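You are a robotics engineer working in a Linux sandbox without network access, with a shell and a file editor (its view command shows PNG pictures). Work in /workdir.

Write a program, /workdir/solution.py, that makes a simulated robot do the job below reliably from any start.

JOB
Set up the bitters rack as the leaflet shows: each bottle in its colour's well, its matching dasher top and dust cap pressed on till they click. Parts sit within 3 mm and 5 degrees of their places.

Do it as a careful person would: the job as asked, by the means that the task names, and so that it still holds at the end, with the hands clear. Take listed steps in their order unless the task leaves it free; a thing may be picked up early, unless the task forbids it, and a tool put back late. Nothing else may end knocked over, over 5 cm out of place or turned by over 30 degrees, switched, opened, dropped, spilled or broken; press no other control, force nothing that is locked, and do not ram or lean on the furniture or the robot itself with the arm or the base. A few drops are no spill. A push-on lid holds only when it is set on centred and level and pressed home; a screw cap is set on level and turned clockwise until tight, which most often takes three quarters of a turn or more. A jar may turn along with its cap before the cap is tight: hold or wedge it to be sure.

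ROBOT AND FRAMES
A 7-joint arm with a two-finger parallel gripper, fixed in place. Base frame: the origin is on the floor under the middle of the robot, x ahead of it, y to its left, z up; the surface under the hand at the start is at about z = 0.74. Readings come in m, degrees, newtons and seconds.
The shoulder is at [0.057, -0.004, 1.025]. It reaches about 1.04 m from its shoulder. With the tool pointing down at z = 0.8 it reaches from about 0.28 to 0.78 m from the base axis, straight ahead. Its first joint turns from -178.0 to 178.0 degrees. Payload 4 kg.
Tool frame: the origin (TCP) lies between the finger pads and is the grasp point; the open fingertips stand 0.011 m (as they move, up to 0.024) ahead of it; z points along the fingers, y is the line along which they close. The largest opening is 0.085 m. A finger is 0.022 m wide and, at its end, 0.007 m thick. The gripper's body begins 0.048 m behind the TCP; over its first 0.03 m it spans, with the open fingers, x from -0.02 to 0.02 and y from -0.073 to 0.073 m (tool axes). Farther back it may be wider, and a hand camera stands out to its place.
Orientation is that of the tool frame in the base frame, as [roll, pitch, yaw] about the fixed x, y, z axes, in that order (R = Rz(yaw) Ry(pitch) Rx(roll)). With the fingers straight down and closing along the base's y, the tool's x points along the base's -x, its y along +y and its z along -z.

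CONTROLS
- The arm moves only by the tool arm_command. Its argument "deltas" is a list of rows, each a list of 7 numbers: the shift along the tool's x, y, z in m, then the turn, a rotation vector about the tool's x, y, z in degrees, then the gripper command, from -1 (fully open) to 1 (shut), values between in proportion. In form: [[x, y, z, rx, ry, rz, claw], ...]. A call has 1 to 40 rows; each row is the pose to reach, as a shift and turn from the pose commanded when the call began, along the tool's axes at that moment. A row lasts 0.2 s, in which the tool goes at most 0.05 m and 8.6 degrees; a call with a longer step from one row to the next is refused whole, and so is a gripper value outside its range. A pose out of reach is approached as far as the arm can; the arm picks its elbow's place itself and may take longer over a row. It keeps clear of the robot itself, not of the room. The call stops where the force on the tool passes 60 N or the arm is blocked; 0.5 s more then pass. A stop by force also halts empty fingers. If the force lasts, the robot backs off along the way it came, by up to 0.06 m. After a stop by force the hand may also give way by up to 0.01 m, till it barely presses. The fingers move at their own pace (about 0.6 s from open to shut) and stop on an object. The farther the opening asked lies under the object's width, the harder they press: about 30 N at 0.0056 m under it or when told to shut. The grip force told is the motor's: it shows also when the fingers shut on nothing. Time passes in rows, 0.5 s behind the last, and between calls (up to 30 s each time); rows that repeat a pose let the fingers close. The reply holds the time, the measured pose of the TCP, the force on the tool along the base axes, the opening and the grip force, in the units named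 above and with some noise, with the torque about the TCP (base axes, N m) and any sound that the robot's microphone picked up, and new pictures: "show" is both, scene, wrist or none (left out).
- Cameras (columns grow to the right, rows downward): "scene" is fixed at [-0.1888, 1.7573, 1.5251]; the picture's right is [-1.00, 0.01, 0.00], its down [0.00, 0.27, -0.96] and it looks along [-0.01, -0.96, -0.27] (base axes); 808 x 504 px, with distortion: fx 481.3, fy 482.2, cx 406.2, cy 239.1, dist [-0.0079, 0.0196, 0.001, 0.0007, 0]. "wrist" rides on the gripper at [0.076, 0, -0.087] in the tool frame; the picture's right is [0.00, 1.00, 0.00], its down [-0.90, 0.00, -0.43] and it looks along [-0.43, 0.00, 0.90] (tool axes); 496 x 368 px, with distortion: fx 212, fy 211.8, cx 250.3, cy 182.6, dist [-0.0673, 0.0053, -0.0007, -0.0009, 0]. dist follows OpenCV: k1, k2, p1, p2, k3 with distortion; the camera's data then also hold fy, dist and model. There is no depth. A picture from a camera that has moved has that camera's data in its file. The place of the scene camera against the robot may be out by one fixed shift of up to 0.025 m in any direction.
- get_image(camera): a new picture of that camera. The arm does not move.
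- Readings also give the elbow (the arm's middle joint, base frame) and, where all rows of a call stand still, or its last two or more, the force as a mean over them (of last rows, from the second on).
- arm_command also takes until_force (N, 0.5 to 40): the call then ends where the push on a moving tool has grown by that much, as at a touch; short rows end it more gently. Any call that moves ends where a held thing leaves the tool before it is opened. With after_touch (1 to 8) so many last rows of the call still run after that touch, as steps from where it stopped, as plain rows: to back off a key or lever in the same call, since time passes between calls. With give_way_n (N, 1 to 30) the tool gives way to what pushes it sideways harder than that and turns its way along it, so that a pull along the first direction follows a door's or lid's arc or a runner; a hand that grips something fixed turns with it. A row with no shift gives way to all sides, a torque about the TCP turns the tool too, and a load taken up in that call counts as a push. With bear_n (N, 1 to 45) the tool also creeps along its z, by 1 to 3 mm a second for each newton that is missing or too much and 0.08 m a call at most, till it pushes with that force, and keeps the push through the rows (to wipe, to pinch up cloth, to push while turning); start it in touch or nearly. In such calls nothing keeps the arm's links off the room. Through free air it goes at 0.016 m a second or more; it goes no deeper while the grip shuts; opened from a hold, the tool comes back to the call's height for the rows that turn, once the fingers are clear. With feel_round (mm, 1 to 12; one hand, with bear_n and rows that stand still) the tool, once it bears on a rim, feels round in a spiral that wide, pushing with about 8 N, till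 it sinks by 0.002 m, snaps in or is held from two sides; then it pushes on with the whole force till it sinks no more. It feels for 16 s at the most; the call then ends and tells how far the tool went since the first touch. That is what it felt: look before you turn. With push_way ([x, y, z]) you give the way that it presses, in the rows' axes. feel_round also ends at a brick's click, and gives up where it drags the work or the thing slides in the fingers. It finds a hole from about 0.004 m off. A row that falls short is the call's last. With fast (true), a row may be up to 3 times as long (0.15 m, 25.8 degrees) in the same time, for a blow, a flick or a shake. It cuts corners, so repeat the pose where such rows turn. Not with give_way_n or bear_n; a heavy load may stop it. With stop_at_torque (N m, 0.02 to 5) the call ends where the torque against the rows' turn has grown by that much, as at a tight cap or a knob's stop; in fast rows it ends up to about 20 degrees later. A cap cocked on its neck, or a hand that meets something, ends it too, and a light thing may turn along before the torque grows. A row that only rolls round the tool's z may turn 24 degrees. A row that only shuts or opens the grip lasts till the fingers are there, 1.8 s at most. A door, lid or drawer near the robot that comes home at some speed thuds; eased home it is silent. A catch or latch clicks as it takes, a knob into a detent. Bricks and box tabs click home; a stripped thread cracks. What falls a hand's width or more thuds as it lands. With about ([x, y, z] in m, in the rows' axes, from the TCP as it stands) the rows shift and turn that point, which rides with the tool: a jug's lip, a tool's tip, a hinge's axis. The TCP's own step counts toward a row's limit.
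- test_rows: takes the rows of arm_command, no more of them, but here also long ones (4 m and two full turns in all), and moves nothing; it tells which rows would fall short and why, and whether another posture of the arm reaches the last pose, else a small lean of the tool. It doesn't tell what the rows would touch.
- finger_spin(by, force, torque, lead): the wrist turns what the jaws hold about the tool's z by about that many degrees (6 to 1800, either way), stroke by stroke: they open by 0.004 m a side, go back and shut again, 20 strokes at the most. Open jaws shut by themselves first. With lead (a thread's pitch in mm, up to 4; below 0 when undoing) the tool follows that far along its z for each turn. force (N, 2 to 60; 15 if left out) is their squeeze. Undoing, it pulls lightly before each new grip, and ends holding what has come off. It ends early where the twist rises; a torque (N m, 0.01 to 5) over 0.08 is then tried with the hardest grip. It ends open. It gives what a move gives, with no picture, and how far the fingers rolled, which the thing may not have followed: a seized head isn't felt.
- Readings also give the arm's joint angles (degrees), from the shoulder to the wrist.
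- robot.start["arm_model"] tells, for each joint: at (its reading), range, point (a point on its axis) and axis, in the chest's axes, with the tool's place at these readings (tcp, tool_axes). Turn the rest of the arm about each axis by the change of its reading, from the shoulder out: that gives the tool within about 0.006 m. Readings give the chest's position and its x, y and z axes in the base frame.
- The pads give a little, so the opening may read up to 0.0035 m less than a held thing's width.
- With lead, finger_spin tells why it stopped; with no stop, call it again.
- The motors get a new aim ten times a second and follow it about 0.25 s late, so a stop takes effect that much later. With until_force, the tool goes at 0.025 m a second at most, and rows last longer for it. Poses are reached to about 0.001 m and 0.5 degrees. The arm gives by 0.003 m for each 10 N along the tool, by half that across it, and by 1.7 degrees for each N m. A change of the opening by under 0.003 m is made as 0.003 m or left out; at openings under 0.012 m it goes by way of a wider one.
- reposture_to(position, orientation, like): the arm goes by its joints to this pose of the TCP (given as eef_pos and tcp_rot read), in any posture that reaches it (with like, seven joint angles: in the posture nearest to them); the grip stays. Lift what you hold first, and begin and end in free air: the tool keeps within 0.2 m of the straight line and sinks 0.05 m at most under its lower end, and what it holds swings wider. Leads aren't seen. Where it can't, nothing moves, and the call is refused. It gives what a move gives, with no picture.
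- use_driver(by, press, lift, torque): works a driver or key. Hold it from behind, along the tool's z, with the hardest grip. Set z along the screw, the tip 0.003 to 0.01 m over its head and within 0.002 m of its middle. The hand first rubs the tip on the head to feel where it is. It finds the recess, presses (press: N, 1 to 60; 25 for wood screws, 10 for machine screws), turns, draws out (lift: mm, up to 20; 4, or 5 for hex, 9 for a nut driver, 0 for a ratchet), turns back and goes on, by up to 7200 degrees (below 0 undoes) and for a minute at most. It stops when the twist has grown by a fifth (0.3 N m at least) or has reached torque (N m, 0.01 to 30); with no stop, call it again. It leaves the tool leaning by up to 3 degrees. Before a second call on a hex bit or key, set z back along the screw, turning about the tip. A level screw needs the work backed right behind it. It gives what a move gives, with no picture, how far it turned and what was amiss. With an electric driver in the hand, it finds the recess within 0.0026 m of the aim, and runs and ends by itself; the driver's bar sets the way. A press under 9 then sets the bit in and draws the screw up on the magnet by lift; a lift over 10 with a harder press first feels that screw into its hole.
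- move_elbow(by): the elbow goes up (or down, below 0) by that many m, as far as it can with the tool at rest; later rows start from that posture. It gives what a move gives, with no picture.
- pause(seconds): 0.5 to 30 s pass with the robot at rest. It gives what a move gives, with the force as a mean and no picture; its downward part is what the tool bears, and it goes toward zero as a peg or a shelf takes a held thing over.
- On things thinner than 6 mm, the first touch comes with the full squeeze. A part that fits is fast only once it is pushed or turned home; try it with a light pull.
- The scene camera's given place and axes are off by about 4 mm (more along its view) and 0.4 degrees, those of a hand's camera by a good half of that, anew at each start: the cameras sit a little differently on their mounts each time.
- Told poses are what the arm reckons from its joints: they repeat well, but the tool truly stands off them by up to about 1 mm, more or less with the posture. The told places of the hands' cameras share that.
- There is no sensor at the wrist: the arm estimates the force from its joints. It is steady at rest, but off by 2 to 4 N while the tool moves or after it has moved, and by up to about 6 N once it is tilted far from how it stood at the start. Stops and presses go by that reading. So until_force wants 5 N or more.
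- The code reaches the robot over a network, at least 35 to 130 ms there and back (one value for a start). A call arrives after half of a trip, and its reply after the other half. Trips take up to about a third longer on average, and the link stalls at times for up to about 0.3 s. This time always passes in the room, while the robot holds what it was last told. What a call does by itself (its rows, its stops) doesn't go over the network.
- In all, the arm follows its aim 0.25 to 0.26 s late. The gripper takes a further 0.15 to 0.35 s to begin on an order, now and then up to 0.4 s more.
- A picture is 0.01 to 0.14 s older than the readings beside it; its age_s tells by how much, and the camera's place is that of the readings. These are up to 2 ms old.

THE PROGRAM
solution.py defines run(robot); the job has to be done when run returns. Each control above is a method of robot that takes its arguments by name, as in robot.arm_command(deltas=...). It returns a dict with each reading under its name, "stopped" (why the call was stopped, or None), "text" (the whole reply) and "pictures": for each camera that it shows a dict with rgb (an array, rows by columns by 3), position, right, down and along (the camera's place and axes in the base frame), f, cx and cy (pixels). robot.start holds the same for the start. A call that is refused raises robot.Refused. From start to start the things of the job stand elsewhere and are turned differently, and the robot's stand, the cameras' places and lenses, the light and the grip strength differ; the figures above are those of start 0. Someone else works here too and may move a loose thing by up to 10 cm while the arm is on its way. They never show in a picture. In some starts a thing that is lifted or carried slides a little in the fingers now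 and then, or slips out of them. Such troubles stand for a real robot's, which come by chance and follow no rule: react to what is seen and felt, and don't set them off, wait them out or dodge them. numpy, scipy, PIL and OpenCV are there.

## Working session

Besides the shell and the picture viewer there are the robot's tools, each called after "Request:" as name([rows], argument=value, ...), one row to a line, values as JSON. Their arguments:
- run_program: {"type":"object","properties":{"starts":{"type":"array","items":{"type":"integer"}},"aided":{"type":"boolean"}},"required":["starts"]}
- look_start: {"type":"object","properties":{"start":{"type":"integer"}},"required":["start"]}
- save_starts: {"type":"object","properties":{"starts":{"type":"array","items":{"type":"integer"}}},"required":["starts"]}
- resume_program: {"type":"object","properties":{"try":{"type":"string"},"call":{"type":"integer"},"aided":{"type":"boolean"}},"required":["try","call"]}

Start 0 reads:
time_s: 0.0
eef_pos: [0.3452, -0.2639, 1.0042]
tcp_rot: [-180.0, 0.0, 180.0]
wrist_force: [0.0, 0.0, 0.0]
wrist_torque: [0.0, 0.0, 0.0]
width: 0.0852
finger_force: 0.1
joint angles: [-35.8, 13.3, 8.9, 99.3, -2.2, 67.5, -134.6]
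elbow: [0.136, -0.0619, 1.4338]
chest position: [0.0001, 0.0001, 1.0247]
chest axes: [[1.0, -0.0002, 0.0], [0.0002, 1.0, 0.0], [0.0, 0.0, 1.0]]
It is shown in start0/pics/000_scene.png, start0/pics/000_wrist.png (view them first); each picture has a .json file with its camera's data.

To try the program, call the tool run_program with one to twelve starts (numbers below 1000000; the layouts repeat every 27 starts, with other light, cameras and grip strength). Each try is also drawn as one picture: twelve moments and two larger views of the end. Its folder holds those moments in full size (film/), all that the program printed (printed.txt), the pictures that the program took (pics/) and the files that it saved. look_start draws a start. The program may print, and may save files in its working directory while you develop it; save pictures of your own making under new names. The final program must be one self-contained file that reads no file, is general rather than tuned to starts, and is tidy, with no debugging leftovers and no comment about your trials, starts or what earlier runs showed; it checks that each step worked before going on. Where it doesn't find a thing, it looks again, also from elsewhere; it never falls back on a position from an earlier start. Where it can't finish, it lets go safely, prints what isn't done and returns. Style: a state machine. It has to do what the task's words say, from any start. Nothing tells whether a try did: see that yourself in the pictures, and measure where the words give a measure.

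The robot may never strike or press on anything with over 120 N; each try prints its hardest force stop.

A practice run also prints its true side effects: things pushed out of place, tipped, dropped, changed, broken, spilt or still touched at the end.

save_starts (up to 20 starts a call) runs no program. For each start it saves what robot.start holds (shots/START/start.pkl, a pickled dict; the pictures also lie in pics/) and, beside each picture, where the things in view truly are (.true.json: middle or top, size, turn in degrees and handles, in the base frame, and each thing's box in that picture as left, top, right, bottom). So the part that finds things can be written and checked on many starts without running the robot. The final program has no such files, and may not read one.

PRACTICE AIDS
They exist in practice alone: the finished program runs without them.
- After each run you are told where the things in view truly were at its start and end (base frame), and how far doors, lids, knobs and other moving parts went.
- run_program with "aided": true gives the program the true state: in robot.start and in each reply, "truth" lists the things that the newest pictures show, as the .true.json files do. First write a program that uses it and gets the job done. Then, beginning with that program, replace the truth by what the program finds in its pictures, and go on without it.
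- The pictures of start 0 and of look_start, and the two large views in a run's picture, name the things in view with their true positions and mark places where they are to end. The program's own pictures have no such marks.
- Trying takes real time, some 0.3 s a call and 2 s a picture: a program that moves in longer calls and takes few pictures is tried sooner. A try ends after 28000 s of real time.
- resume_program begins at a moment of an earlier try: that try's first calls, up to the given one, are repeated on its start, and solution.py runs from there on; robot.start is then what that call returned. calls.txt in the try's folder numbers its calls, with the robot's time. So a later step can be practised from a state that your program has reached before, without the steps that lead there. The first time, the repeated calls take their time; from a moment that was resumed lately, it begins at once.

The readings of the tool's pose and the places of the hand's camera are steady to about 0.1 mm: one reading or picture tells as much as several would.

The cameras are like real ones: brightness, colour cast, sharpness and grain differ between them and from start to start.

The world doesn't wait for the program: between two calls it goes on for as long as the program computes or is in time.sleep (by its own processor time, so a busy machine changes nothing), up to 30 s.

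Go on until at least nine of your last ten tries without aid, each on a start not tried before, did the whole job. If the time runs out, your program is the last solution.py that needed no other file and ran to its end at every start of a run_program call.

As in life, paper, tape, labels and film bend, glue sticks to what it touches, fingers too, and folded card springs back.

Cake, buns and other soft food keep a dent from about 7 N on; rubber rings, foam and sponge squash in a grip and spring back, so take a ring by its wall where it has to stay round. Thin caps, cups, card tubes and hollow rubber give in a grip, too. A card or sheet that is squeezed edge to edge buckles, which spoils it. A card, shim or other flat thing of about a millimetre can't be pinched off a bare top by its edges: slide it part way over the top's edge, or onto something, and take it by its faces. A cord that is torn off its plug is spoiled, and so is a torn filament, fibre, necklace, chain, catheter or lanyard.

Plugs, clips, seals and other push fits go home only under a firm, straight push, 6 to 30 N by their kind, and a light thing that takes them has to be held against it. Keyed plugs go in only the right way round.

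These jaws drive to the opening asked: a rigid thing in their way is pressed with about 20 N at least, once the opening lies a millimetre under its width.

```bash
cd /workdir; ls -laR . | head -50; cat start0/pics/*.json; nproc; free -g; python3 -c "import cv2, scipy, numpy; print(cv2.__version__, scipy.__version__, numpy.__version__)"
```

```text
.:
total 16
drwxr-xr-x  4 agent agent 4096 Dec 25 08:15 .
drwxr-xr-x 22 root  root  4096 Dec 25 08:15 ..
drwxr-xr-x  2 agent agent 4096 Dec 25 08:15 pics
drwxr-xr-x  3 agent agent 4096 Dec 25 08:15 start0

./pics:
total 8
drwxr-xr-x 2 agent agent 4096 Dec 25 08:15 .
drwxr-xr-x 4 agent agent 4096 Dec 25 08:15 ..

./start0:
total 12
drwxr-xr-x 3 agent agent 4096 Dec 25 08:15 .
drwxr-xr-x 4 agent agent 4096 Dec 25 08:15 ..
drwxr-xr-x 2 agent agent 4096 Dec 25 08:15 pics

./start0/pics:
total 848
drwxr-xr-x 2 agent agent   4096 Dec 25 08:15 .
drwxr-xr-x 3 agent agent   4096 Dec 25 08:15 ..
-rw-r--r-- 1 agent agent    276 Jan  1  1970 000_scene.json
-rw-r--r-- 1 agent agent 602945 Jan  1  1970 000_scene.png
-rw-r--r-- 1 agent agent    275 Jan  1  1970 000_wrist.json
-rw-r--r-- 1 agent agent 245478 Jan  1  1970 000_wrist.png
{"position": [-0.1888, 1.7573, 1.5251], "right": [-0.9999, 0.0128, 0.0], "down": [0.0034, 0.2679, -0.9635], "along": [-0.0124, -0.9634, -0.2679], "f": 481.3, "cx": 406.2, "cy": 239.1, "fy": 482.2, "dist": [-0.0079, 0.0196, 0.001, 0.0007, 0], "model": "radial", "age_s": 0.043}{"position": [0.2697, -0.2633, 1.0905], "right": [-0.0008, 1.0, 0.0004], "down": [0.9023, 0.0005, 0.4311], "along": [0.4311, 0.0007, -0.9023], "f": 212.0, "cx": 250.3, "cy": 182.6, "fy": 211.8, "dist": [-0.0673, 0.0053, -0.0007, -0.0009, 0], "model": "radial", "age_s": 0.05}2
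               total        used        free      shared  buff/cache   available
Mem:               3           0           3           0           0           3
Swap:              0           0           0
4.12.0 1.16.1 2.3.5
```

View /workdir/start0/pics/000_scene.png

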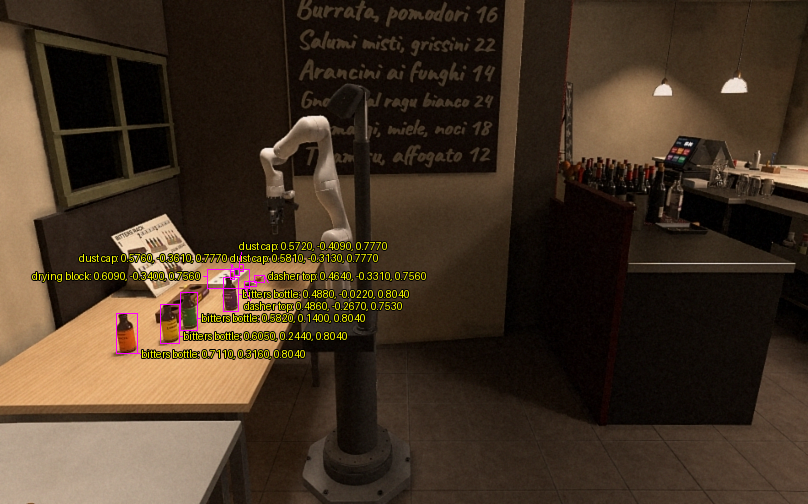

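View /workdir/start0/pics/000_wrist.png

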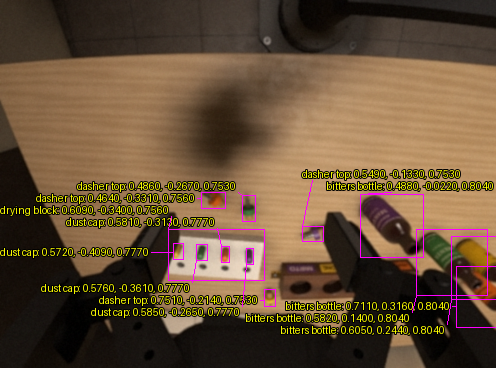

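Request:
save_starts(starts=[0,1,2,3,4,5,6,7,8,9,10,11,12,13,14,15,16,17,18,19])

```text
shots/0: start.pkl, pics/000_scene.true.json, pics/000_wrist.true.json
shots/1: start.pkl, pics/000_scene.true.json, pics/000_wrist.true.json
shots/2: start.pkl, pics/000_scene.true.json, pics/000_wrist.true.json
shots/3: start.pkl, pics/000_scene.true.json, pics/000_wrist.true.json
shots/4: start.pkl, pics/000_scene.true.json, pics/000_wrist.true.json
shots/5: start.pkl, pics/000_scene.true.json, pics/000_wrist.true.json
shots/6: start.pkl, pics/000_scene.true.json, pics/000_wrist.true.json
shots/7: start.pkl, pics/000_scene.true.json, pics/000_wrist.true.json
shots/8: start.pkl, pics/000_scene.true.json, pics/000_wrist.true.json
shots/9: start.pkl, pics/000_scene.true.json, pics/000_wrist.true.json
shots/10: start.pkl, pics/000_scene.true.json, pics/000_wrist.true.json
shots/11: start.pkl, pics/000_scene.true.json, pics/000_wrist.true.json
shots/12: start.pkl, pics/000_scene.true.json, pics/000_wrist.true.json
shots/13: start.pkl, pics/000_scene.true.json, pics/000_wrist.true.json
shots/14: start.pkl, pics/000_scene.true.json, pics/000_wrist.true.json
shots/15: start.pkl, pics/000_scene.true.json, pics/000_wrist.true.json
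shots/16: start.pkl, pics/000_scene.true.json, pics/000_wrist.true.json
shots/17: start.pkl, pics/000_scene.true.json, pics/000_wrist.true.json
shots/18: start.pkl, pics/000_scene.true.json, pics/000_wrist.true.json
shots/19: start.pkl, pics/000_scene.true.json, pics/000_wrist.true.json
```

Request:
look_start(start=1)

```text
time_s: 0.0
eef_pos: [0.4584, -0.2914, 1.0198]
tcp_rot: [-179.9, 0.0, -179.8]
wrist_force: [0.0, 0.0, 0.0]
wrist_torque: [0.0, 0.0, 0.0]
width: 0.0853
finger_force: 0.0
joint angles: [-22.8, 27.0, 21.7, 77.4, -9.8, 77.4, -135.3]
elbow: [0.236, -0.08, 1.3989]
chest position: [-0.0001, 0.0, 1.0247]
chest axes: [[1.0, -0.0002, 0.0], [0.0002, 1.0, 0.0], [0.0, 0.0, 1.0]]
pictures: runs/002_start1/pics/000_scene.png, runs/002_start1/pics/000_wrist.png
```

Request:
save_starts(starts=[20,21,22,23,24,25,26,27,28,29,30,31,32,33,34,35,36,37,38,39])

```text
shots/20: start.pkl, pics/000_scene.true.json, pics/000_wrist.true.json
shots/21: start.pkl, pics/000_scene.true.json, pics/000_wrist.true.json
shots/22: start.pkl, pics/000_scene.true.json, pics/000_wrist.true.json
shots/23: start.pkl, pics/000_scene.true.json, pics/000_wrist.true.json
shots/24: start.pkl, pics/000_scene.true.json, pics/000_wrist.true.json
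shots/25: start.pkl, pics/000_scene.true.json, pics/000_wrist.true.json
shots/26: start.pkl, pics/000_scene.true.json, pics/000_wrist.true.json
shots/27: start.pkl, pics/000_scene.true.json, pics/000_wrist.true.json
shots/28: start.pkl, pics/000_scene.true.json, pics/000_wrist.true.json
shots/29: start.pkl, pics/000_scene.true.json, pics/000_wrist.true.json
shots/30: start.pkl, pics/000_scene.true.json, pics/000_wrist.true.json
shots/31: start.pkl, pics/000_scene.true.json, pics/000_wrist.true.json
shots/32: start.pkl, pics/000_scene.true.json, pics/000_wrist.true.json
shots/33: start.pkl, pics/000_scene.true.json, pics/000_wrist.true.json
shots/34: start.pkl, pics/000_scene.true.json, pics/000_wrist.true.json
shots/35: start.pkl, pics/000_scene.true.json, pics/000_wrist.true.json
shots/36: start.pkl, pics/000_scene.true.json, pics/000_wrist.true.json
shots/37: start.pkl, pics/000_scene.true.json, pics/000_wrist.true.json
shots/38: start.pkl, pics/000_scene.true.json, pics/000_wrist.true.json
shots/39: start.pkl, pics/000_scene.true.json, pics/000_wrist.true.json
```

```bash
cd /workdir; ls -R shots/0; cat shots/0/pics/000_scene.true.json; echo; cat shots/0/pics/000_wrist.true.json; echo; python3 -c "
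import pickle
d=pickle.load(open('shots/0/start.pkl','rb'))
for k,v in d.items():
    if k=='pictures':
        for c,p in v.items():
            print(c,{a:(b if a!='rgb' else b.shape) for a,b in p.items()})
    else: print(k,repr(v))
"
```

```text
shots/0:
pics
start.pkl

shots/0/pics:
000_scene.json
000_scene.png
000_scene.true.json
000_wrist.json
000_wrist.png
000_wrist.true.json
{"time_s": 0.0, "things": [{"name": "bitters bottle", "centre": [0.711, 0.316, 0.804], "size": [0.047, 0.047, 0.128], "yaw": 166.0, "tilt": 0, "foot_top_z": [0.74, 0.868], "box": [116, 313, 137, 353]}, {"name": "bitters bottle", "centre": [0.582, 0.14, 0.804], "size": [0.047, 0.047, 0.128], "yaw": -46.0, "tilt": 0, "foot_top_z": [0.74, 0.868], "box": [180, 292, 197, 330]}, {"name": "bitters bottle", "centre": [0.605, 0.244, 0.804], "size": [0.047, 0.047, 0.128], "yaw": -120.0, "tilt": 0, "foot_top_z": [0.74, 0.868], "box": [160, 304, 179, 343]}, {"name": "bitters bottle", "centre": [0.488, -0.022, 0.804], "size": [0.047, 0.047, 0.128], "yaw": 160.0, "tilt": 0, "foot_top_z": [0.74, 0.868], "box": [223, 277, 238, 311]}, {"name": "dasher top", "centre": [0.464, -0.331, 0.756], "size": [0.026, 0.026, 0.052], "yaw": 44.0, "tilt": 66, "foot_top_z": [0.733, 0.778], "box": [254, 275, 264, 282]}, {"name": "dust cap", "centre": [0.581, -0.313, 0.777], "size": [0.016, 0.016, 0.03], "yaw": -95.0, "tilt": 0, "foot_top_z": [0.762, 0.792], "box": [230, 271, 234, 279]}, {"name": "dasher top", "centre": [0.486, -0.267, 0.753], "size": [0.026, 0.026, 0.052], "yaw": 5.0, "tilt": 90, "foot_top_z": [0.74, 0.766], "box": [244, 281, 256, 286]}, {"name": "dust cap", "centre": [0.576, -0.361, 0.777], "size": [0.016, 0.016, 0.03], "yaw": -95.0, "tilt": 0, "foot_top_z": [0.762, 0.792], "box": [234, 268, 239, 275]}, {"name":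 "dasher top", "centre": [0.751, -0.214, 0.753], "size": [0.026, 0.026, 0.052], "yaw": -175.0, "tilt": 90, "foot_top_z": [0.74, 0.766]}, {"name": "dust cap", "centre": [0.572, -0.409, 0.777], "size": [0.016, 0.016, 0.03], "yaw": -95.0, "tilt": 0, "foot_top_z": [0.762, 0.792], "box": [239, 264, 243, 271]}, {"name": "dasher top", "centre": [0.549, -0.133, 0.753], "size": [0.026, 0.026, 0.052], "yaw": 113.0, "tilt": 90, "foot_top_z": [0.74, 0.766]}, {"name": "dust cap", "centre": [0.585, -0.265, 0.777], "size": [0.016, 0.016, 0.03], "yaw": -95.0, "tilt": 0, "foot_top_z": [0.762, 0.792]}, {"name": "drying block", "centre": [0.609, -0.34, 0.756], "size": [0.2, 0.11, 0.032], "yaw": -95.0, "tilt": 0, "foot_top_z": [0.74, 0.772], "box": [207, 269, 249, 288]}]}
{"time_s": 0.0, "things": [{"name": "bitters bottle", "centre": [0.711, 0.316, 0.804], "size": [0.047, 0.047, 0.128], "yaw": 166.0, "tilt": 0, "foot_top_z": [0.74, 0.868], "box": [456, 266, 512, 327]}, {"name": "bitters bottle", "centre": [0.582, 0.14, 0.804], "size": [0.047, 0.047, 0.128], "yaw": -46.0, "tilt": 0, "foot_top_z": [0.74, 0.868], "box": [416, 229, 487, 295]}, {"name": "bitters bottle", "centre": [0.605, 0.244, 0.804], "size": [0.047, 0.047, 0.128], "yaw": -120.0, "tilt": 0, "foot_top_z": [0.74, 0.868], "box": [451, 236, 514, 299]}, {"name": "bitters bottle", "centre": [0.488, -0.022, 0.804], "size": [0.047, 0.047, 0.128], "yaw": 160.0, "tilt": 0, "foot_top_z": [0.74, 0.868], "box": [360, 194, 423, 257]}, {"name": "dasher top", "centre": [0.464, -0.331, 0.756], "size": [0.026, 0.026, 0.052], "yaw": 44.0, "tilt": 66, "foot_top_z": [0.733, 0.778], "box": [201, 192, 225, 208]}, {"name": "dust cap", "centre": [0.581, -0.313, 0.777], "size": [0.016, 0.016, 0.03], "yaw": -95.0, "tilt": 0, "foot_top_z": [0.762, 0.792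], "box": [221, 246, 229, 262]}, {"name": "dasher top", "centre": [0.486, -0.267, 0.753], "size": [0.026, 0.026, 0.052], "yaw": 5.0, "tilt": 90, "foot_top_z": [0.74, 0.766], "box": [242, 195, 255, 221]}, {"name": "dust cap", "centre": [0.576, -0.361, 0.777], "size": [0.016, 0.016, 0.03], "yaw": -95.0, "tilt": 0, "foot_top_z": [0.762, 0.792], "box": [196, 244, 207, 260]}, {"name": "dasher top", "centre": [0.751, -0.214, 0.753], "size": [0.026, 0.026, 0.052], "yaw": -175.0, "tilt": 90, "foot_top_z": [0.74, 0.766], "box": [264, 289, 275, 306]}, {"name": "dust cap", "centre": [0.572, -0.409, 0.777], "size": [0.016, 0.016, 0.03], "yaw": -95.0, "tilt": 0, "foot_top_z": [0.762, 0.792], "box": [173, 243, 183, 259]}, {"name": "dasher top", "centre": [0.549, -0.133, 0.753], "size": [0.026, 0.026, 0.052], "yaw": 113.0, "tilt": 90, "foot_top_z": [0.74, 0.766], "box": [302, 226, 323, 241]}, {"name": "dust cap", "centre": [0.585, -0.265, 0.777], "size": [0.016, 0.016, 0.03], "yaw": -95.0, "tilt": 0, "foot_top_z": [0.762, 0.792], "box": [246, 248, 253, 264]}, {"name": "drying block", "centre": [0.609, -0.34, 0.756], "size": [0.2, 0.11, 0.032], "yaw": -95.0, "tilt": 0, "foot_top_z": [0.74, 0.772], "box": [168, 229, 264, 280]}]}
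stopped None
text 'time_s: 0.0\neef_pos: [0.3452, -0.2639, 1.0042]\ntcp_rot: [-180.0, 0.0, 180.0]\nwrist_force: [0.0, 0.0, 0.0]\nwrist_torque: [0.0, 0.0, 0.0]\nwidth: 0.0852\nfinger_force: 0.1\njoint angles: [-35.8, 13.3, 8.9, 99.3, -2.2, 67.5, -134.6]\nelbow: [0.136, -0.0619, 1.4338]\nchest position: [0.0001, 0.0001, 1.0247]\nchest axes: [[1.0, -0.0002, 0.0], [0.0002, 1.0, 0.0], [0.0, 0.0, 1.0]]'
time_s 0.0
eef_pos [0.3452, -0.2639, 1.0042]
tcp_rot [-180.0, 0.0, 180.0]
wrist_force [0.0, 0.0, 0.0]
wrist_torque [0.0, 0.0, 0.0]
width 0.0852
finger_force 0.1
joint angles [-35.8, 13.3, 8.9, 99.3, -2.2, 67.5, -134.6]
elbow [0.136, -0.0619, 1.4338]
chest position [0.0001, 0.0001, 1.0247]
chest axes [[1.0, -0.0002, 0.0], [0.0002, 1.0, 0.0], [0.0, 0.0, 1.0]]
scene {'position': array([-0.1888,  1.7573,  1.5251]), 'right': array([-0.9999,  0.0128,  0.    ]), 'down': array([ 0.0034,  0.2679, -0.9635]), 'along': array([-0.0124, -0.9634, -0.2679]), 'f': 481.3, 'cx': 406.2, 'cy': 239.1, 'fy': 482.2, 'dist': array([-0.0079,  0.0196,  0.001 ,  0.0007,  0.    ]), 'model': 'radial', 'age_s': 0.043, 'rgb': (504, 808, 3)}
wrist {'position': array([ 0.2697, -0.2633,  1.0905]), 'right': array([-8.e-04,  1.e+00,  4.e-04]), 'down': array([9.023e-01, 5.000e-04, 4.311e-01]), 'along': array([ 4.311e-01,  7.000e-04, -9.023e-01]), 'f': 212.0, 'cx': 250.3, 'cy': 182.6, 'fy': 211.8, 'dist': array([-0.0673,  0.0053, -0.0007, -0.0009,  0.    ]), 'model': 'radial', 'age_s': 0.05, 'rgb': (368, 496, 3)}
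arm_model {'at': [-35.81, 13.34, 8.94, 99.31, -2.24, 67.5, -134.65], 'range': [[-175.0, 175.0], [-126.0, 126.0], [-175.0, 175.0], [2.0, 145.0], [-175.0, 175.0], [-117.0, 117.0], [-175.0, 175.0]], 'point': [[0.06, 0.0, -0.1284], [0.0569, -0.0044, 0.0], [0.0925, -0.0379, 0.2047], [0.1363, -0.0618, 0.4092], [0.2761, -0.1943, 0.3293], [0.345, -0.2638, 0.2888], [0.3452, -0.2637, 0.1213]], 'axis': [[0.0, 0.0, 1.0], [0.5851, 0.8109, 0.0], [-0.1871, 0.135, -0.973], [0.7007, 0.7126, -0.0359], [-0.6492, 0.6576, 0.3823], [0.7117, 0.7025, 0.0002], [-0.0005, 0.0002, 1.0]], 'slides': [False, False, False, False, False, False, False], 'tcp': [0.3452, -0.2638, -0.0207], 'tool_axes': [[-1.0, 0.0003, -0.0005], [0.0003, 1.0, -0.0002], [0.0005, -0.0002, -1.0]]}
```

View /workdir/runs/002_start1/pics/000_scene.png

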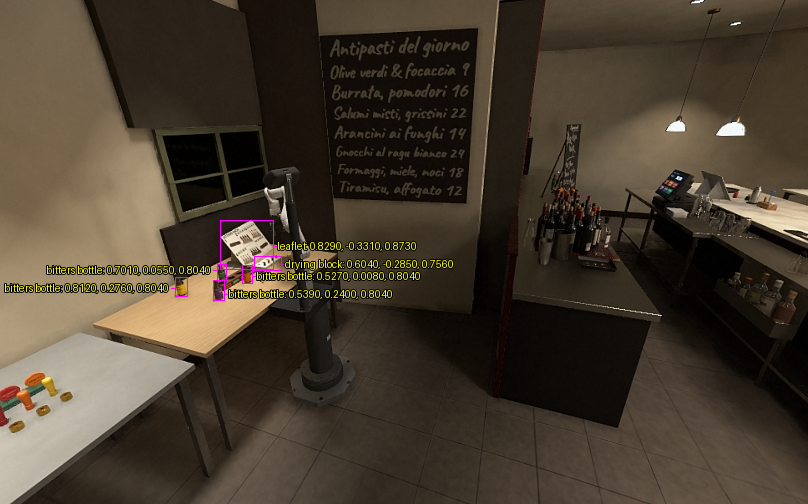

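View /workdir/runs/002_start1/pics/000_wrist.png

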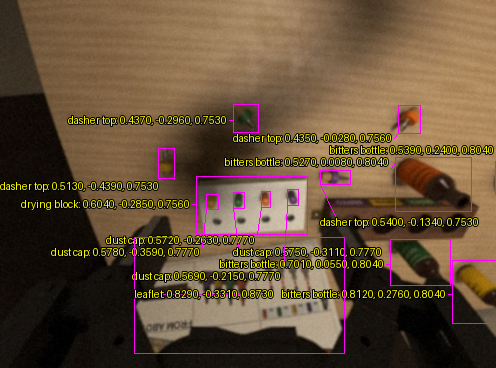

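```bash
cd /workdir; cat > lay.py <<'E'
import json,pickle,sys
for s in range(int(sys.argv[1]),int(sys.argv[2])):
    th={}
    for c in('scene','wrist'):
        for t in json.load(open(f'shots/{s}/pics/000_{c}.true.json'))['things']:
            th[(t['name'],tuple(t['centre']))]=t
    d=pickle.load(open(f'shots/{s}/start.pkl','rb'))
    w=d['pictures']['wrist'];sc=d['pictures']['scene']
    print('==',s,d['eef_pos'],d['tcp_rot'],d['chest position'],'wf',w['f'],w['rgb'].shape,'sf',sc['f'],sc['position'],d['joint angles'])
    for k in sorted(th):
        t=th[k]
        if t['name']=='dust cap' and t['tilt']==0: continue
        print('   ',t['name'],t['centre'],t['size'],t['yaw'],t['tilt'],{a:b for a,b in t.items() if a not in('name','centre','size','yaw','tilt','box','foot_top_z')} or '')
E
python3 lay.py 0 27
```

```text
== 0 [0.3452, -0.2639, 1.0042] [-180.0, 0.0, 180.0] [0.0001, 0.0001, 1.0247] wf 212.0 (368, 496, 3) sf 481.3 [-0.1888  1.7573  1.5251] [-35.8, 13.3, 8.9, 99.3, -2.2, 67.5, -134.6]
    bitters bottle [0.488, -0.022, 0.804] [0.047, 0.047, 0.128] 160.0 0 
    bitters bottle [0.582, 0.14, 0.804] [0.047, 0.047, 0.128] -46.0 0 
    bitters bottle [0.605, 0.244, 0.804] [0.047, 0.047, 0.128] -120.0 0 
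    bitters bottle [0.711, 0.316, 0.804] [0.047, 0.047, 0.128] 166.0 0 
    dasher top [0.464, -0.331, 0.756] [0.026, 0.026, 0.052] 44.0 66 
    dasher top [0.486, -0.267, 0.753] [0.026, 0.026, 0.052] 5.0 90 
    dasher top [0.549, -0.133, 0.753] [0.026, 0.026, 0.052] 113.0 90 
    dasher top [0.751, -0.214, 0.753] [0.026, 0.026, 0.052] -175.0 90 
    drying block [0.609, -0.34, 0.756] [0.2, 0.11, 0.032] -95.0 0 
== 1 [0.4584, -0.2914, 1.0198] [-179.9, 0.0, -179.8] [-0.0001, 0.0, 1.0247] wf 212.0 (368, 496, 3) sf 318.6 [-1.158   1.5601  1.8478] [-22.8, 27.0, 21.7, 77.4, -9.8, 77.4, -135.3]
    bitters bottle [0.527, 0.008, 0.804] [0.047, 0.047, 0.128] -28.0 0 
    bitters bottle [0.539, 0.24, 0.804] [0.047, 0.047, 0.128] 127.0 0 
    bitters bottle [0.701, 0.055, 0.804] [0.047, 0.047, 0.128] -19.0 0 
    bitters bottle [0.812, 0.276, 0.804] [0.047, 0.047, 0.128] 21.0 0 
    dasher top [0.435, -0.028, 0.756] [0.026, 0.026, 0.052] 137.0 66 
    dasher top [0.437, -0.296, 0.753] [0.026, 0.026, 0.052] -140.0 90 
    dasher top [0.513, -0.439, 0.753] [0.026, 0.026, 0.052] -4.0 90 
    dasher top [0.54, -0.134, 0.753] [0.026, 0.026, 0.052] -96.0 90 
    drying block [0.604, -0.285, 0.756] [0.2, 0.11, 0.032] -86.0 0 
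    leaflet [0.829, -0.331, 0.873] [0.42, 0.193, 0.265] -77.0 0 
== 2 [0.4593, 0.2894, 1.0562] [-179.9, 0.0, 180.0] [-0.0001, 0.0, 1.0248] wf 212.0 (368, 496, 3) sf 471.8 [-3.957   0.993   1.8629] [31.9, 25.8, -6.5, 71.3, 2.9, 83.0, 141.9]
    bitters bottle [0.632, 0.143, 0.804] [0.047, 0.047, 0.128] -177.0 0 
    bitters bottle [0.639, 0.211, 0.804] [0.047, 0.047, 0.128] 105.0 0 
    bitters bottle [0.763, 0.066, 0.804] [0.047, 0.047, 0.128] -117.0 0 
    bitters bottle [0.863, 0.284, 0.804] [0.047, 0.047, 0.128] -61.0 0 
    dasher top [0.612, -0.191, 0.753] [0.026, 0.026, 0.052] -82.0 90 
== 3 [0.4363, 0.3238, 1.0515] [180.0, 0.0, 180.0] [-0.0, -0.0001, 1.0248] wf 212.0 (368, 496, 3) sf 302.2 [-0.9346  1.4934  1.9376] [40.1, 26.1, -0.7, 71.6, 0.3, 82.3, 139.2]
    bitters bottle [0.472, 0.132, 0.804] [0.047, 0.047, 0.128] 13.0 0 
    bitters bottle [0.583, 0.115, 0.804] [0.047, 0.047, 0.128] -45.0 0 
    bitters bottle [0.631, 0.419, 0.804] [0.047, 0.047, 0.128] -17.0 0 
    bitters bottle [0.818, 0.125, 0.804] [0.047, 0.047, 0.128] -14.0 0 
    dasher top [0.43, -0.136, 0.756] [0.026, 0.026, 0.052] -52.0 66 
    dasher top [0.609, -0.161, 0.753] [0.026, 0.026, 0.052] 24.0 90 
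== 4 [0.5226, -0.0939, 0.9962] [-180.0, 0.0, -180.0] [-0.0001, 0.0, 1.0246] wf 212.0 (368, 496, 3) sf 415.3 [-1.051   1.8636  1.953 ] [16.8, 28.6, 45.0, 85.5, -20.5, 74.4, -149.8]
    bitters bottle [0.467, 0.222, 0.804] [0.047, 0.047, 0.128] 17.0 0 
    bitters bottle [0.555, 0.289, 0.804] [0.047, 0.047, 0.128] 60.0 0 
    bitters bottle [0.629, 0.392, 0.804] [0.047, 0.047, 0.128] 93.0 0 
    bitters bottle [0.694, 0.305, 0.804] [0.047, 0.047, 0.128] -77.0 0 
    dasher top [0.324, -0.269, 0.753] [0.026, 0.026, 0.052] -53.0 90 
    dasher top [0.429, -0.475, 0.755] [0.026, 0.026, 0.052] -74.0 67 
    dasher top [0.45, -0.101, 0.753] [0.026, 0.026, 0.052] -29.0 90 
    dasher top [0.554, -0.174, 0.753] [0.026, 0.026, 0.052] 143.0 90 
    drying block [0.624, -0.333, 0.756] [0.2, 0.11, 0.032] -85.0 0 
    leaflet [0.855, -0.24, 0.873] [0.42, 0.193, 0.265] -81.0 0 
== 5 [0.4758, 0.2627, 1.0529] [180.0, 0.0, 180.0] [0.0002, -0.0, 1.0247] wf 212.0 (368, 496, 3) sf 316.1 [-0.6957  1.5111  1.8878] [21.7, 26.6, -17.4, 71.9, 7.8, 82.6, 141.6]
    bitters bottle [0.536, 0.09, 0.804] [0.047, 0.047, 0.128] -55.0 0 
    bitters bottle [0.549, 0.168, 0.804] [0.047, 0.047, 0.128] 85.0 0 
    bitters bottle [0.68, 0.409, 0.804] [0.047, 0.047, 0.128] 48.0 0 
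    bitters bottle [0.859, 0.202, 0.804] [0.047, 0.047, 0.128] 48.0 0 
    dasher top [0.495, -0.23, 0.753] [0.026, 0.026, 0.052] -126.0 90 
    dasher top [0.508, -0.152, 0.753] [0.026, 0.026, 0.052] 95.0 90 
    dasher top [0.743, -0.181, 0.756] [0.026, 0.026, 0.052] 168.0 66 
== 6 [0.4599, -0.0149, 1.0691] [-180.0, 0.1, 180.0] [-0.0, -0.0001, 1.0247] wf 212.0 (368, 496, 3) sf 455.1 [-0.5145  1.8337  2.0058] [124.8, -43.1, 80.2, 89.7, 42.8, 96.8, 138.2]
    bitters bottle [0.425, 0.091, 0.804] [0.047, 0.047, 0.128] -9.0 0 
    bitters bottle [0.506, 0.205, 0.804] [0.047, 0.047, 0.128] -23.0 0 
    bitters bottle [0.633, 0.483, 0.804] [0.047, 0.047, 0.128] 25.0 0 
    bitters bottle [0.801, 0.196, 0.804] [0.047, 0.047, 0.128] 64.0 0 
    dasher top [0.478, -0.392, 0.753] [0.026, 0.026, 0.052] -169.0 90 
    dasher top [0.58, -0.429, 0.753] [0.026, 0.026, 0.052] 163.0 90 
    dasher top [0.622, -0.02, 0.756] [0.026, 0.026, 0.052] -112.0 66 
    dasher top [0.655, -0.155, 0.753] [0.026, 0.026, 0.052] 73.0 90 
    drying block [0.507, -0.228, 0.756] [0.2, 0.11, 0.032] -80.0 0 
== 7 [0.543, 0.0175, 1.0017] [180.0, 0.0, 179.9] [0.0001, -0.0, 1.0248] wf 212.0 (368, 496, 3) sf 523.6 [-0.0939  1.5202  1.6371] [-27.9, 35.0, -52.5, 80.0, 27.7, 78.3, 154.9]
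    bitters bottle [0.379, -0.057, 0.804] [0.047, 0.047, 0.128] 163.0 0 
    bitters bottle [0.401, -0.152, 0.804] [0.047, 0.047, 0.128] -18.0 0 
    bitters bottle [0.581, 0.084, 0.804] [0.047, 0.047, 0.128] -101.0 0 
    bitters bottle [0.583, 0.195, 0.804] [0.047, 0.047, 0.128] -167.0 0 
    dasher top [0.346, -0.539, 0.753] [0.026, 0.026, 0.052] -171.0 90 
    dasher top [0.509, -0.333, 0.753] [0.026, 0.026, 0.052] 20.0 90 
    dasher top [0.652, -0.351, 0.753] [0.026, 0.026, 0.052] 44.0 90 
    dasher top [0.745, -0.077, 0.756] [0.026, 0.026, 0.052] -95.0 66 
== 8 [0.3936, -0.2589, 1.0679] [180.0, 0.0, 180.0] [-0.0, 0.0001, 1.0248] wf 212.0 (368, 496, 3) sf 452.0 [-0.7031  1.9826  1.5149] [-24.9, 15.5, 17.7, 84.7, -4.7, 80.5, -137.2]
    bitters bottle [0.499, 0.455, 0.804] [0.047, 0.047, 0.128] -167.0 0 
    bitters bottle [0.532, 0.153, 0.804] [0.047, 0.047, 0.128] -2.0 0 
    bitters bottle [0.708, 0.286, 0.804] [0.047, 0.047, 0.128] 171.0 0 
    bitters bottle [0.78, 0.13, 0.804] [0.047, 0.047, 0.128] 57.0 0 
    dasher top [0.41, 0.022, 0.753] [0.026, 0.026, 0.052] -33.0 90 
    dasher top [0.569, 0.0, 0.755] [0.026, 0.026, 0.052] -86.0 67 
    dasher top [0.621, -0.124, 0.753] [0.026, 0.026, 0.052] -140.0 90 
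    dasher top [0.634, -0.344, 0.753] [0.026, 0.026, 0.052] 55.0 90 
    drying block [0.503, -0.232, 0.756] [0.2, 0.11, 0.032] -103.0 0 
== 9 [0.4616, 0.2872, 1.0419] [-180.0, 0.1, 180.0] [0.0001, -0.0, 1.0247] wf 212.0 (368, 496, 3) sf 361.3 [-0.012   1.5024  1.5077] [28.7, 26.4, -11.1, 73.4, 5.0, 80.6, 140.5]
    bitters bottle [0.465, 0.163, 0.804] [0.047, 0.047, 0.128] -32.0 0 
    bitters bottle [0.674, 0.273, 0.804] [0.047, 0.047, 0.128] -76.0 0 
    bitters bottle [0.746, 0.163, 0.804] [0.047, 0.047, 0.128] 164.0 0 
    bitters bottle [0.855, 0.395, 0.804] [0.047, 0.047, 0.128] 103.0 0 
    dasher top [0.5, -0.008, 0.753] [0.026, 0.026, 0.052] -155.0 90 
    dasher top [0.572, 0.154, 0.753] [0.026, 0.026, 0.052] -163.0 90 
    dasher top [0.679, -0.45, 0.756] [0.026, 0.026, 0.052] 5.0 66 
    dasher top [0.727, -0.195, 0.753] [0.026, 0.026, 0.052] 60.0 90 
== 10 [0.4239, 0.1778, 1.0959] [180.0, 0.0, 180.0] [0.0002, -0.0, 1.0248] wf 212.0 (368, 496, 3) sf 410.2 [-2.8823  1.4281  1.8637] [3.6, 15.0, -30.0, 82.0, 7.4, 85.0, 146.7]
    bitters bottle [0.567, 0.063, 0.804] [0.047, 0.047, 0.128] 24.0 0 
    bitters bottle [0.703, 0.248, 0.804] [0.047, 0.047, 0.128] 128.0 0 
    bitters bottle [0.842, 0.345, 0.804] [0.047, 0.047, 0.128] 37.0 0 
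    bitters bottle [0.854, -0.046, 0.804] [0.047, 0.047, 0.128] 28.0 0 
    dasher top [0.556, -0.152, 0.753] [0.026, 0.026, 0.052] -93.0 90 
    dasher top [0.569, -0.068, 0.753] [0.026, 0.026, 0.052] -167.0 90 
    dasher top [0.662, -0.347, 0.756] [0.026, 0.026, 0.052] -79.0 66 
== 11 [0.4437, -0.1196, 1.0983] [-180.0, 0.0, 179.9] [-0.0001, -0.0003, 1.0248] wf 212.0 (368, 496, 3) sf 307.4 [-0.6718  1.4622  1.9874] [-2.2, 12.1, 19.6, 83.6, -4.1, 84.9, -158.3]
    bitters bottle [0.387, 0.316, 0.804] [0.047, 0.047, 0.128] 8.0 0 
    bitters bottle [0.566, 0.099, 0.804] [0.047, 0.047, 0.128] 99.0 0 
    bitters bottle [0.637, 0.342, 0.804] [0.047, 0.047, 0.128] -1.0 0 
    bitters bottle [0.825, 0.226, 0.804] [0.047, 0.047, 0.128] -153.0 0 
    dasher top [0.455, -0.02, 0.753] [0.026, 0.026, 0.052] -36.0 90 
    dasher top [0.465, -0.313, 0.753] [0.026, 0.026, 0.052] 52.0 90 
    dasher top [0.54, -0.03, 0.753] [0.026, 0.026, 0.052] -131.0 90 
    dasher top [0.575, -0.397, 0.756] [0.026, 0.026, 0.052] -136.0 66 
    drying block [0.598, -0.222, 0.756] [0.2, 0.11, 0.032] -106.0 0 
== 12 [0.246, -0.3893, 1.0635] [-179.9, 0.1, -180.0] [0.0001, -0.0002, 1.0247] wf 212.0 (368, 496, 3) sf 417.3 [-1.2264  1.6846  2.3269] [-61.1, 16.6, 4.9, 83.5, -1.4, 79.8, -114.0]
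    bitters bottle [0.539, -0.022, 0.804] [0.047, 0.047, 0.128] 177.0 0 
    bitters bottle [0.546, 0.313, 0.804] [0.047, 0.047, 0.128] -98.0 0 
    bitters bottle [0.557, 0.085, 0.804] [0.047, 0.047, 0.128] -19.0 0 
    bitters bottle [0.848, 0.195, 0.804] [0.047, 0.047, 0.128] 41.0 0 
    dasher top [0.403, -0.115, 0.753] [0.026, 0.026, 0.052] 12.0 90 
    dasher top [0.414, -0.375, 0.753] [0.026, 0.026, 0.052] -65.0 90 
    dasher top [0.704, -0.329, 0.756] [0.026, 0.026, 0.052] -93.0 66 
    dasher top [0.72, -0.228, 0.755] [0.026, 0.026, 0.052] -68.0 67 
== 13 [0.3761, -0.2774, 1.0363] [180.0, 0.0, 180.0] [-0.0001, -0.0, 1.0249] wf 212.0 (368, 496, 3) sf 323.4 [-0.69    1.4878  2.1768] [-34.4, 16.1, 9.4, 89.4, -2.7, 74.7, -135.9]
    bitters bottle [0.592, 0.497, 0.804] [0.047, 0.047, 0.128] -165.0 0 
    bitters bottle [0.658, 0.323, 0.804] [0.047, 0.047, 0.128] -78.0 0 
    bitters bottle [0.714, 0.038, 0.804] [0.047, 0.047, 0.128] -169.0 0 
    bitters bottle [0.848, 0.34, 0.804] [0.047, 0.047, 0.128] 58.0 0 
    dasher top [0.424, -0.383, 0.753] [0.026, 0.026, 0.052] 161.0 90 
    dasher top [0.512, -0.477, 0.753] [0.026, 0.026, 0.052] 110.0 90 
    dasher top [0.656, -0.308, 0.756] [0.026, 0.026, 0.052] 105.0 66 
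    drying block [0.47, -0.233, 0.756] [0.2, 0.11, 0.032] -113.0 0 
== 14 [0.395, -0.2351, 1.1002] [-180.0, 0.0, 180.0] [0.0001, -0.0, 1.0247] wf 212.0 (368, 496, 3) sf 355.3 [-0.2513  1.298   1.5385] [-17.7, 13.3, 23.2, 82.0, -5.2, 85.7, -139.3]
    bitters bottle [0.446, -0.046, 0.804] [0.047, 0.047, 0.128] 104.0 0 
    bitters bottle [0.462, 0.114, 0.804] [0.047, 0.047, 0.128] 72.0 0 
    bitters bottle [0.511, 0.225, 0.804] [0.047, 0.047, 0.128] -91.0 0 
    bitters bottle [0.661, 0.216, 0.804] [0.047, 0.047, 0.128] -108.0 0 
    dasher top [0.378, -0.506, 0.753] [0.026, 0.026, 0.052] -137.0 90 
    dasher top [0.43, -0.358, 0.753] [0.026, 0.026, 0.052] 131.0 90 
    dasher top [0.463, -0.533, 0.753] [0.026, 0.026, 0.052] -139.0 90 
    dasher top [0.515, -0.197, 0.756] [0.026, 0.026, 0.052] -3.0 66 
    drying block [0.58, -0.384, 0.756] [0.2, 0.11, 0.032] -91.0 0 
== 15 [0.169, -0.4434, 1.0504] [180.0, 0.1, -180.0] [-0.0002, -0.0001, 1.0249] wf 212.0 (368, 496, 3) sf 334.4 [0.7284 1.4077 1.878 ] [-75.3, 20.5, 1.6, 80.3, -0.6, 79.2, -103.0]
    bitters bottle [0.438, -0.293, 0.804] [0.047, 0.047, 0.128] -166.0 0 
    bitters bottle [0.673, -0.277, 0.804] [0.047, 0.047, 0.128] -27.0 0 
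    bitters bottle [0.713, -0.179, 0.804] [0.047, 0.047, 0.128] 28.0 0 
    bitters bottle [0.821, -0.178, 0.804] [0.047, 0.047, 0.128] 19.0 0 
    dasher top [0.029, -0.691, 0.753] [0.026, 0.026, 0.052] -174.0 90 
    dasher top [0.198, -0.326, 0.753] [0.026, 0.026, 0.052] -63.0 90 
    dasher top [0.361, -0.462, 0.756] [0.026, 0.026, 0.052] -56.0 66 
    dasher top [0.369, -0.613, 0.755] [0.026, 0.026, 0.052] -111.0 67 
    drying block [0.267, -0.708, 0.756] [0.2, 0.11, 0.032] -141.0 0 
== 16 [0.3025, -0.3265, 1.0505] [180.0, 0.0, 180.0] [0.0, 0.0, 1.0247] wf 212.0 (368, 496, 3) sf 305.2 [-0.9311  1.511   1.754 ] [-53.0, 13.9, 0.7, 89.6, -0.2, 76.6, -126.2]
    bitters bottle [0.431, 0.348, 0.804] [0.047, 0.047, 0.128] 127.0 0 
    bitters bottle [0.49, 0.077, 0.804] [0.047, 0.047, 0.128] 158.0 0 
    bitters bottle [0.631, 0.195, 0.804] [0.047, 0.047, 0.128] -12.0 0 
    bitters bottle [0.712, 0.275, 0.804] [0.047, 0.047, 0.128] 141.0 0 
    dasher top [0.405, -0.375, 0.753] [0.026, 0.026, 0.052] -178.0 90 
    dasher top [0.426, -0.237, 0.753] [0.026, 0.026, 0.052] -146.0 90 
    dasher top [0.505, -0.148, 0.756] [0.026, 0.026, 0.052] -55.0 66 
    dasher top [0.691, -0.401, 0.753] [0.026, 0.026, 0.052] 121.0 90 
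    drying block [0.587, -0.369, 0.756] [0.2, 0.11, 0.032] -92.0 0 
== 17 [0.4838, -0.2472, 1.0491] [-180.0, 0.0, 179.9] [-0.0, -0.0001, 1.0246] wf 212.0 (368, 496, 3) sf 400.5 [-0.1244  1.4185  1.7269] [-7.8, 27.6, 38.0, 74.3, -16.7, 83.5, -135.7]
    bitters bottle [0.586, 0.234, 0.804] [0.047, 0.047, 0.128] -16.0 0 
    bitters bottle [0.588, 0.405, 0.804] [0.047, 0.047, 0.128] -47.0 0 
    bitters bottle [0.591, 0.021, 0.804] [0.047, 0.047, 0.128] -50.0 0 
    bitters bottle [0.591, 0.493, 0.804] [0.047, 0.047, 0.128] -135.0 0 
    dasher top [0.471, 0.061, 0.756] [0.026, 0.026, 0.052] -67.0 66 
    dasher top [0.49, -0.288, 0.753] [0.026, 0.026, 0.052] -97.0 90 
    dasher top [0.539, -0.182, 0.753] [0.026, 0.026, 0.052] 123.0 90 
    drying block [0.684, -0.266, 0.756] [0.2, 0.11, 0.032] -87.0 0 
    leaflet [0.876, -0.269, 0.873] [0.42, 0.193, 0.265] -89.0 0 
== 18 [0.2798, -0.3587, 1.0837] [180.0, 0.0, 179.8] [-0.0002, 0.0001, 1.0247] wf 212.0 (368, 496, 3) sf 340.9 [-0.4122  1.534   1.4643] [-58.7, 15.0, 0.0, 82.0, 0.0, 83.0, -121.6]
    bitters bottle [0.418, -0.047, 0.804] [0.047, 0.047, 0.128] -56.0 0 
    bitters bottle [0.447, 0.156, 0.804] [0.047, 0.047, 0.128] 161.0 0 
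    bitters bottle [0.636, 0.205, 0.804] [0.047, 0.047, 0.128] 78.0 0 
    bitters bottle [0.711, 0.356, 0.804] [0.047, 0.047, 0.128] 2.0 0 
    dasher top [0.5, -0.171, 0.756] [0.026, 0.026, 0.052] 13.0 66 
    dasher top [0.665, -0.486, 0.753] [0.026, 0.026, 0.052] 13.0 90 
    dasher top [0.667, -0.375, 0.753] [0.026, 0.026, 0.052] -110.0 90 
    dasher top [0.673, -0.25, 0.753] [0.026, 0.026, 0.052] 87.0 90 
    drying block [0.57, -0.35, 0.756] [0.2, 0.11, 0.032] -90.0 0 
== 19 [0.475, -0.2638, 1.0255] [180.0, 0.1, 180.0] [-0.0001, -0.0001, 1.0247] wf 212.0 (368, 496, 3) sf 295.5 [-1.4365  1.4785  2.1527] [-12.9, 27.7, 32.4, 77.3, -14.7, 79.1, -135.0]
    bitters bottle [0.399, 0.058, 0.804] [0.047, 0.047, 0.128] -156.0 0 
    bitters bottle [0.569, 0.45, 0.804] [0.047, 0.047, 0.128] -65.0 0 
    bitters bottle [0.675, 0.438, 0.804] [0.047, 0.047, 0.128] 101.0 0 
    bitters bottle [0.767, 0.19, 0.804] [0.047, 0.047, 0.128] -109.0 0 
    dasher top [0.505, -0.18, 0.753] [0.026, 0.026, 0.052] 23.0 90 
    dasher top [0.692, 0.145, 0.753] [0.026, 0.026, 0.052] -128.0 90 
    dasher top [0.716, -0.252, 0.753] [0.026, 0.026, 0.052] 40.0 90 
    drying block [0.444, -0.122, 0.756] [0.2, 0.11, 0.032] -110.0 0 
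    leaflet [0.869, -0.225, 0.873] [0.42, 0.193, 0.265] -91.0 0 
== 20 [0.5058, 0.0429, 1.0105] [180.0, 0.0, -180.0] [-0.0002, 0.0001, 1.0247] wf 212.0 (368, 496, 3) sf 407.5 [-2.8583  1.3732  1.7485] [-28.7, 30.3, -54.8, 86.2, 25.1, 76.5, 151.8]
    bitters bottle [0.329, 0.204, 0.804] [0.047, 0.047, 0.128] -10.0 0 
    bitters bottle [0.507, 0.177, 0.804] [0.047, 0.047, 0.128] 95.0 0 
    bitters bottle [0.566, 0.015, 0.804] [0.047, 0.047, 0.128] 8.0 0 
    bitters bottle [0.584, 0.285, 0.804] [0.047, 0.047, 0.128] 131.0 0 
    dasher top [0.411, -0.109, 0.756] [0.026, 0.026, 0.052] 34.0 66 
    dasher top [0.496, -0.131, 0.753] [0.026, 0.026, 0.052] 146.0 90 
    dasher top [0.702, 0.004, 0.753] [0.026, 0.026, 0.052] -39.0 90 
    dasher top [0.703, -0.254, 0.753] [0.026, 0.026, 0.052] 38.0 90 
== 21 [0.4809, 0.2532, 1.0109] [180.0, 0.0, -180.0] [0.0001, 0.0001, 1.0248] wf 212.0 (368, 496, 3) sf 340.3 [-0.3913  1.6005  1.4868] [15.2, 28.9, -25.8, 77.8, 12.5, 76.1, 138.8]
    bitters bottle [0.511, 0.111, 0.804] [0.047, 0.047, 0.128] -41.0 0 
    bitters bottle [0.701, 0.468, 0.804] [0.047, 0.047, 0.128] -90.0 0 
    bitters bottle [0.796, 0.135, 0.804] [0.047, 0.047, 0.128] -10.0 0 
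    bitters bottle [0.85, 0.234, 0.804] [0.047, 0.047, 0.128] 88.0 0 
    dasher top [0.355, -0.183, 0.753] [0.026, 0.026, 0.052] 50.0 90 
    dasher top [0.497, -0.085, 0.756] [0.026, 0.026, 0.052] -73.0 66 
    dasher top [0.694, -0.064, 0.753] [0.026, 0.026, 0.052] -116.0 90 
== 22 [0.5374, 0.0809, 1.0093] [-180.0, 0.0, -180.0] [0.0, 0.0, 1.0249] wf 212.0 (368, 496, 3) sf 413.4 [-1.2818  1.6784  2.0391] [-21.3, 35.7, -55.0, 78.9, 29.0, 80.1, 146.5]
    bitters bottle [0.389, 0.116, 0.804] [0.047, 0.047, 0.128] 157.0 0 
    bitters bottle [0.508, -0.015, 0.804] [0.047, 0.047, 0.128] 1.0 0 
    bitters bottle [0.59, 0.18, 0.804] [0.047, 0.047, 0.128] -93.0 0 
    bitters bottle [0.886, 0.05, 0.804] [0.047, 0.047, 0.128] -110.0 0 
    dasher top [0.421, -0.273, 0.753] [0.026, 0.026, 0.052] -136.0 90 
    dasher top [0.516, -0.315, 0.753] [0.026, 0.026, 0.052] 125.0 90 
    dasher top [0.573, -0.218, 0.756] [0.026, 0.026, 0.052] -160.0 66 
== 23 [0.4757, 0.3205, 1.024] [179.9, 0.0, 179.9] [0.0001, 0.0001, 1.0247] wf 212.0 (368, 496, 3) sf 386.9 [-0.5179  1.4567  1.5672] [32.5, 31.1, -8.9, 68.9, 4.6, 80.3, 138.9]
    bitters bottle [0.436, 0.168, 0.804] [0.047, 0.047, 0.128] -98.0 0 
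    bitters bottle [0.475, 0.334, 0.804] [0.047, 0.047, 0.128] 125.0 0 
    bitters bottle [0.547, -0.032, 0.804] [0.047, 0.047, 0.128] -107.0 0 
    bitters bottle [0.779, -0.036, 0.804] [0.047, 0.047, 0.128] 175.0 0 
    dasher top [0.443, -0.113, 0.753] [0.026, 0.026, 0.052] 120.0 90 
    dasher top [0.572, -0.187, 0.756] [0.026, 0.026, 0.052] -49.0 66 
    dasher top [0.663, -0.23, 0.753] [0.026, 0.026, 0.052] -2.0 90 
    dasher top [0.712, -0.291, 0.753] [0.026, 0.026, 0.052] 43.0 90 
== 24 [0.4243, 0.1195, 0.9998] [180.0, 0.1, 180.0] [-0.0, 0.0, 1.0248] wf 212.0 (368, 496, 3) sf 310.6 [-0.9555  1.4211  1.9674] [-20.3, 20.0, -51.2, 99.3, 16.7, 68.6, 144.6]
    bitters bottle [0.431, 0.344, 0.804] [0.047, 0.047, 0.128] 86.0 0 
    bitters bottle [0.517, 0.072, 0.804] [0.047, 0.047, 0.128] 58.0 0 
    bitters bottle [0.667, 0.227, 0.804] [0.047, 0.047, 0.128] 50.0 0 
    bitters bottle [0.731, -0.013, 0.804] [0.047, 0.047, 0.128] -143.0 0 
    dasher top [0.459, -0.014, 0.753] [0.026, 0.026, 0.052] -123.0 90 
    dasher top [0.513, -0.135, 0.756] [0.026, 0.026, 0.052] 117.0 66 
    dasher top [0.64, -0.229, 0.753] [0.026, 0.026, 0.052] -26.0 90 
    dasher top [0.646, -0.431, 0.753] [0.026, 0.026, 0.052] 80.0 90 
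== 25 [0.4552, -0.1351, 1.0213] [-180.0, 0.0, -180.0] [0.0002, 0.0001, 1.0248] wf 212.0 (368, 496, 3) sf 485.6 [-0.2401  1.8667  1.7284] [18.0, 20.8, 52.0, 93.0, -16.9, 74.5, -143.3]
    bitters bottle [0.439, 0.099, 0.804] [0.047, 0.047, 0.128] -120.0 0 
    bitters bottle [0.584, 0.069, 0.804] [0.047, 0.047, 0.128] -86.0 0 
    bitters bottle [0.661, 0.269, 0.804] [0.047, 0.047, 0.128] 171.0 0 
    bitters bottle [0.733, 0.449, 0.804] [0.047, 0.047, 0.128] -171.0 0 
    dasher top [0.554, -0.175, 0.753] [0.026, 0.026, 0.052] 151.0 90 
    dasher top [0.704, -0.452, 0.753] [0.026, 0.026, 0.052] 83.0 90 
    dasher top [0.707, -0.217, 0.753] [0.026, 0.026, 0.052] 52.0 90 
    dasher top [0.778, -0.091, 0.755] [0.026, 0.026, 0.052] -149.0 67 
    drying block [0.615, -0.34, 0.756] [0.2, 0.11, 0.032] -89.0 0 
== 26 [0.509, 0.1361, 0.9906] [180.0, 0.0, -180.0] [0.0, -0.0001, 1.0248] wf 212.0 (368, 496, 3) sf 420.2 [-1.0817  1.719   1.8483] [-13.5, 32.9, -50.2, 84.4, 25.6, 74.6, 141.1]
    bitters bottle [0.426, 0.228, 0.804] [0.047, 0.047, 0.128] 36.0 0 
    bitters bottle [0.448, 0.024, 0.804] [0.047, 0.047, 0.128] -77.0 0 
    bitters bottle [0.506, 0.225, 0.804] [0.047, 0.047, 0.128] 104.0 0 
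    bitters bottle [0.708, 0.111, 0.804] [0.047, 0.047, 0.128] 101.0 0 
    dasher top [0.453, -0.12, 0.753] [0.026, 0.026, 0.052] 178.0 90 
    dasher top [0.65, -0.336, 0.753] [0.026, 0.026, 0.052] -136.0 90 
    dasher top [0.746, -0.13, 0.756] [0.026, 0.026, 0.052] 51.0 66 
```

```bash
cd /workdir; mkdir -p tmp; python3 -c "
import cv2,numpy as np
ims=[cv2.imread(f'shots/{s}/pics/000_wrist.png') for s in range(12)]
ims=[cv2.resize(i,(496,368)) for i in ims]
cv2.imwrite('tmp/m.png',np.vstack([np.hstack(ims[i*3:i*3+3]) for i in range(4)]))
"
```

```text
(no output)
```

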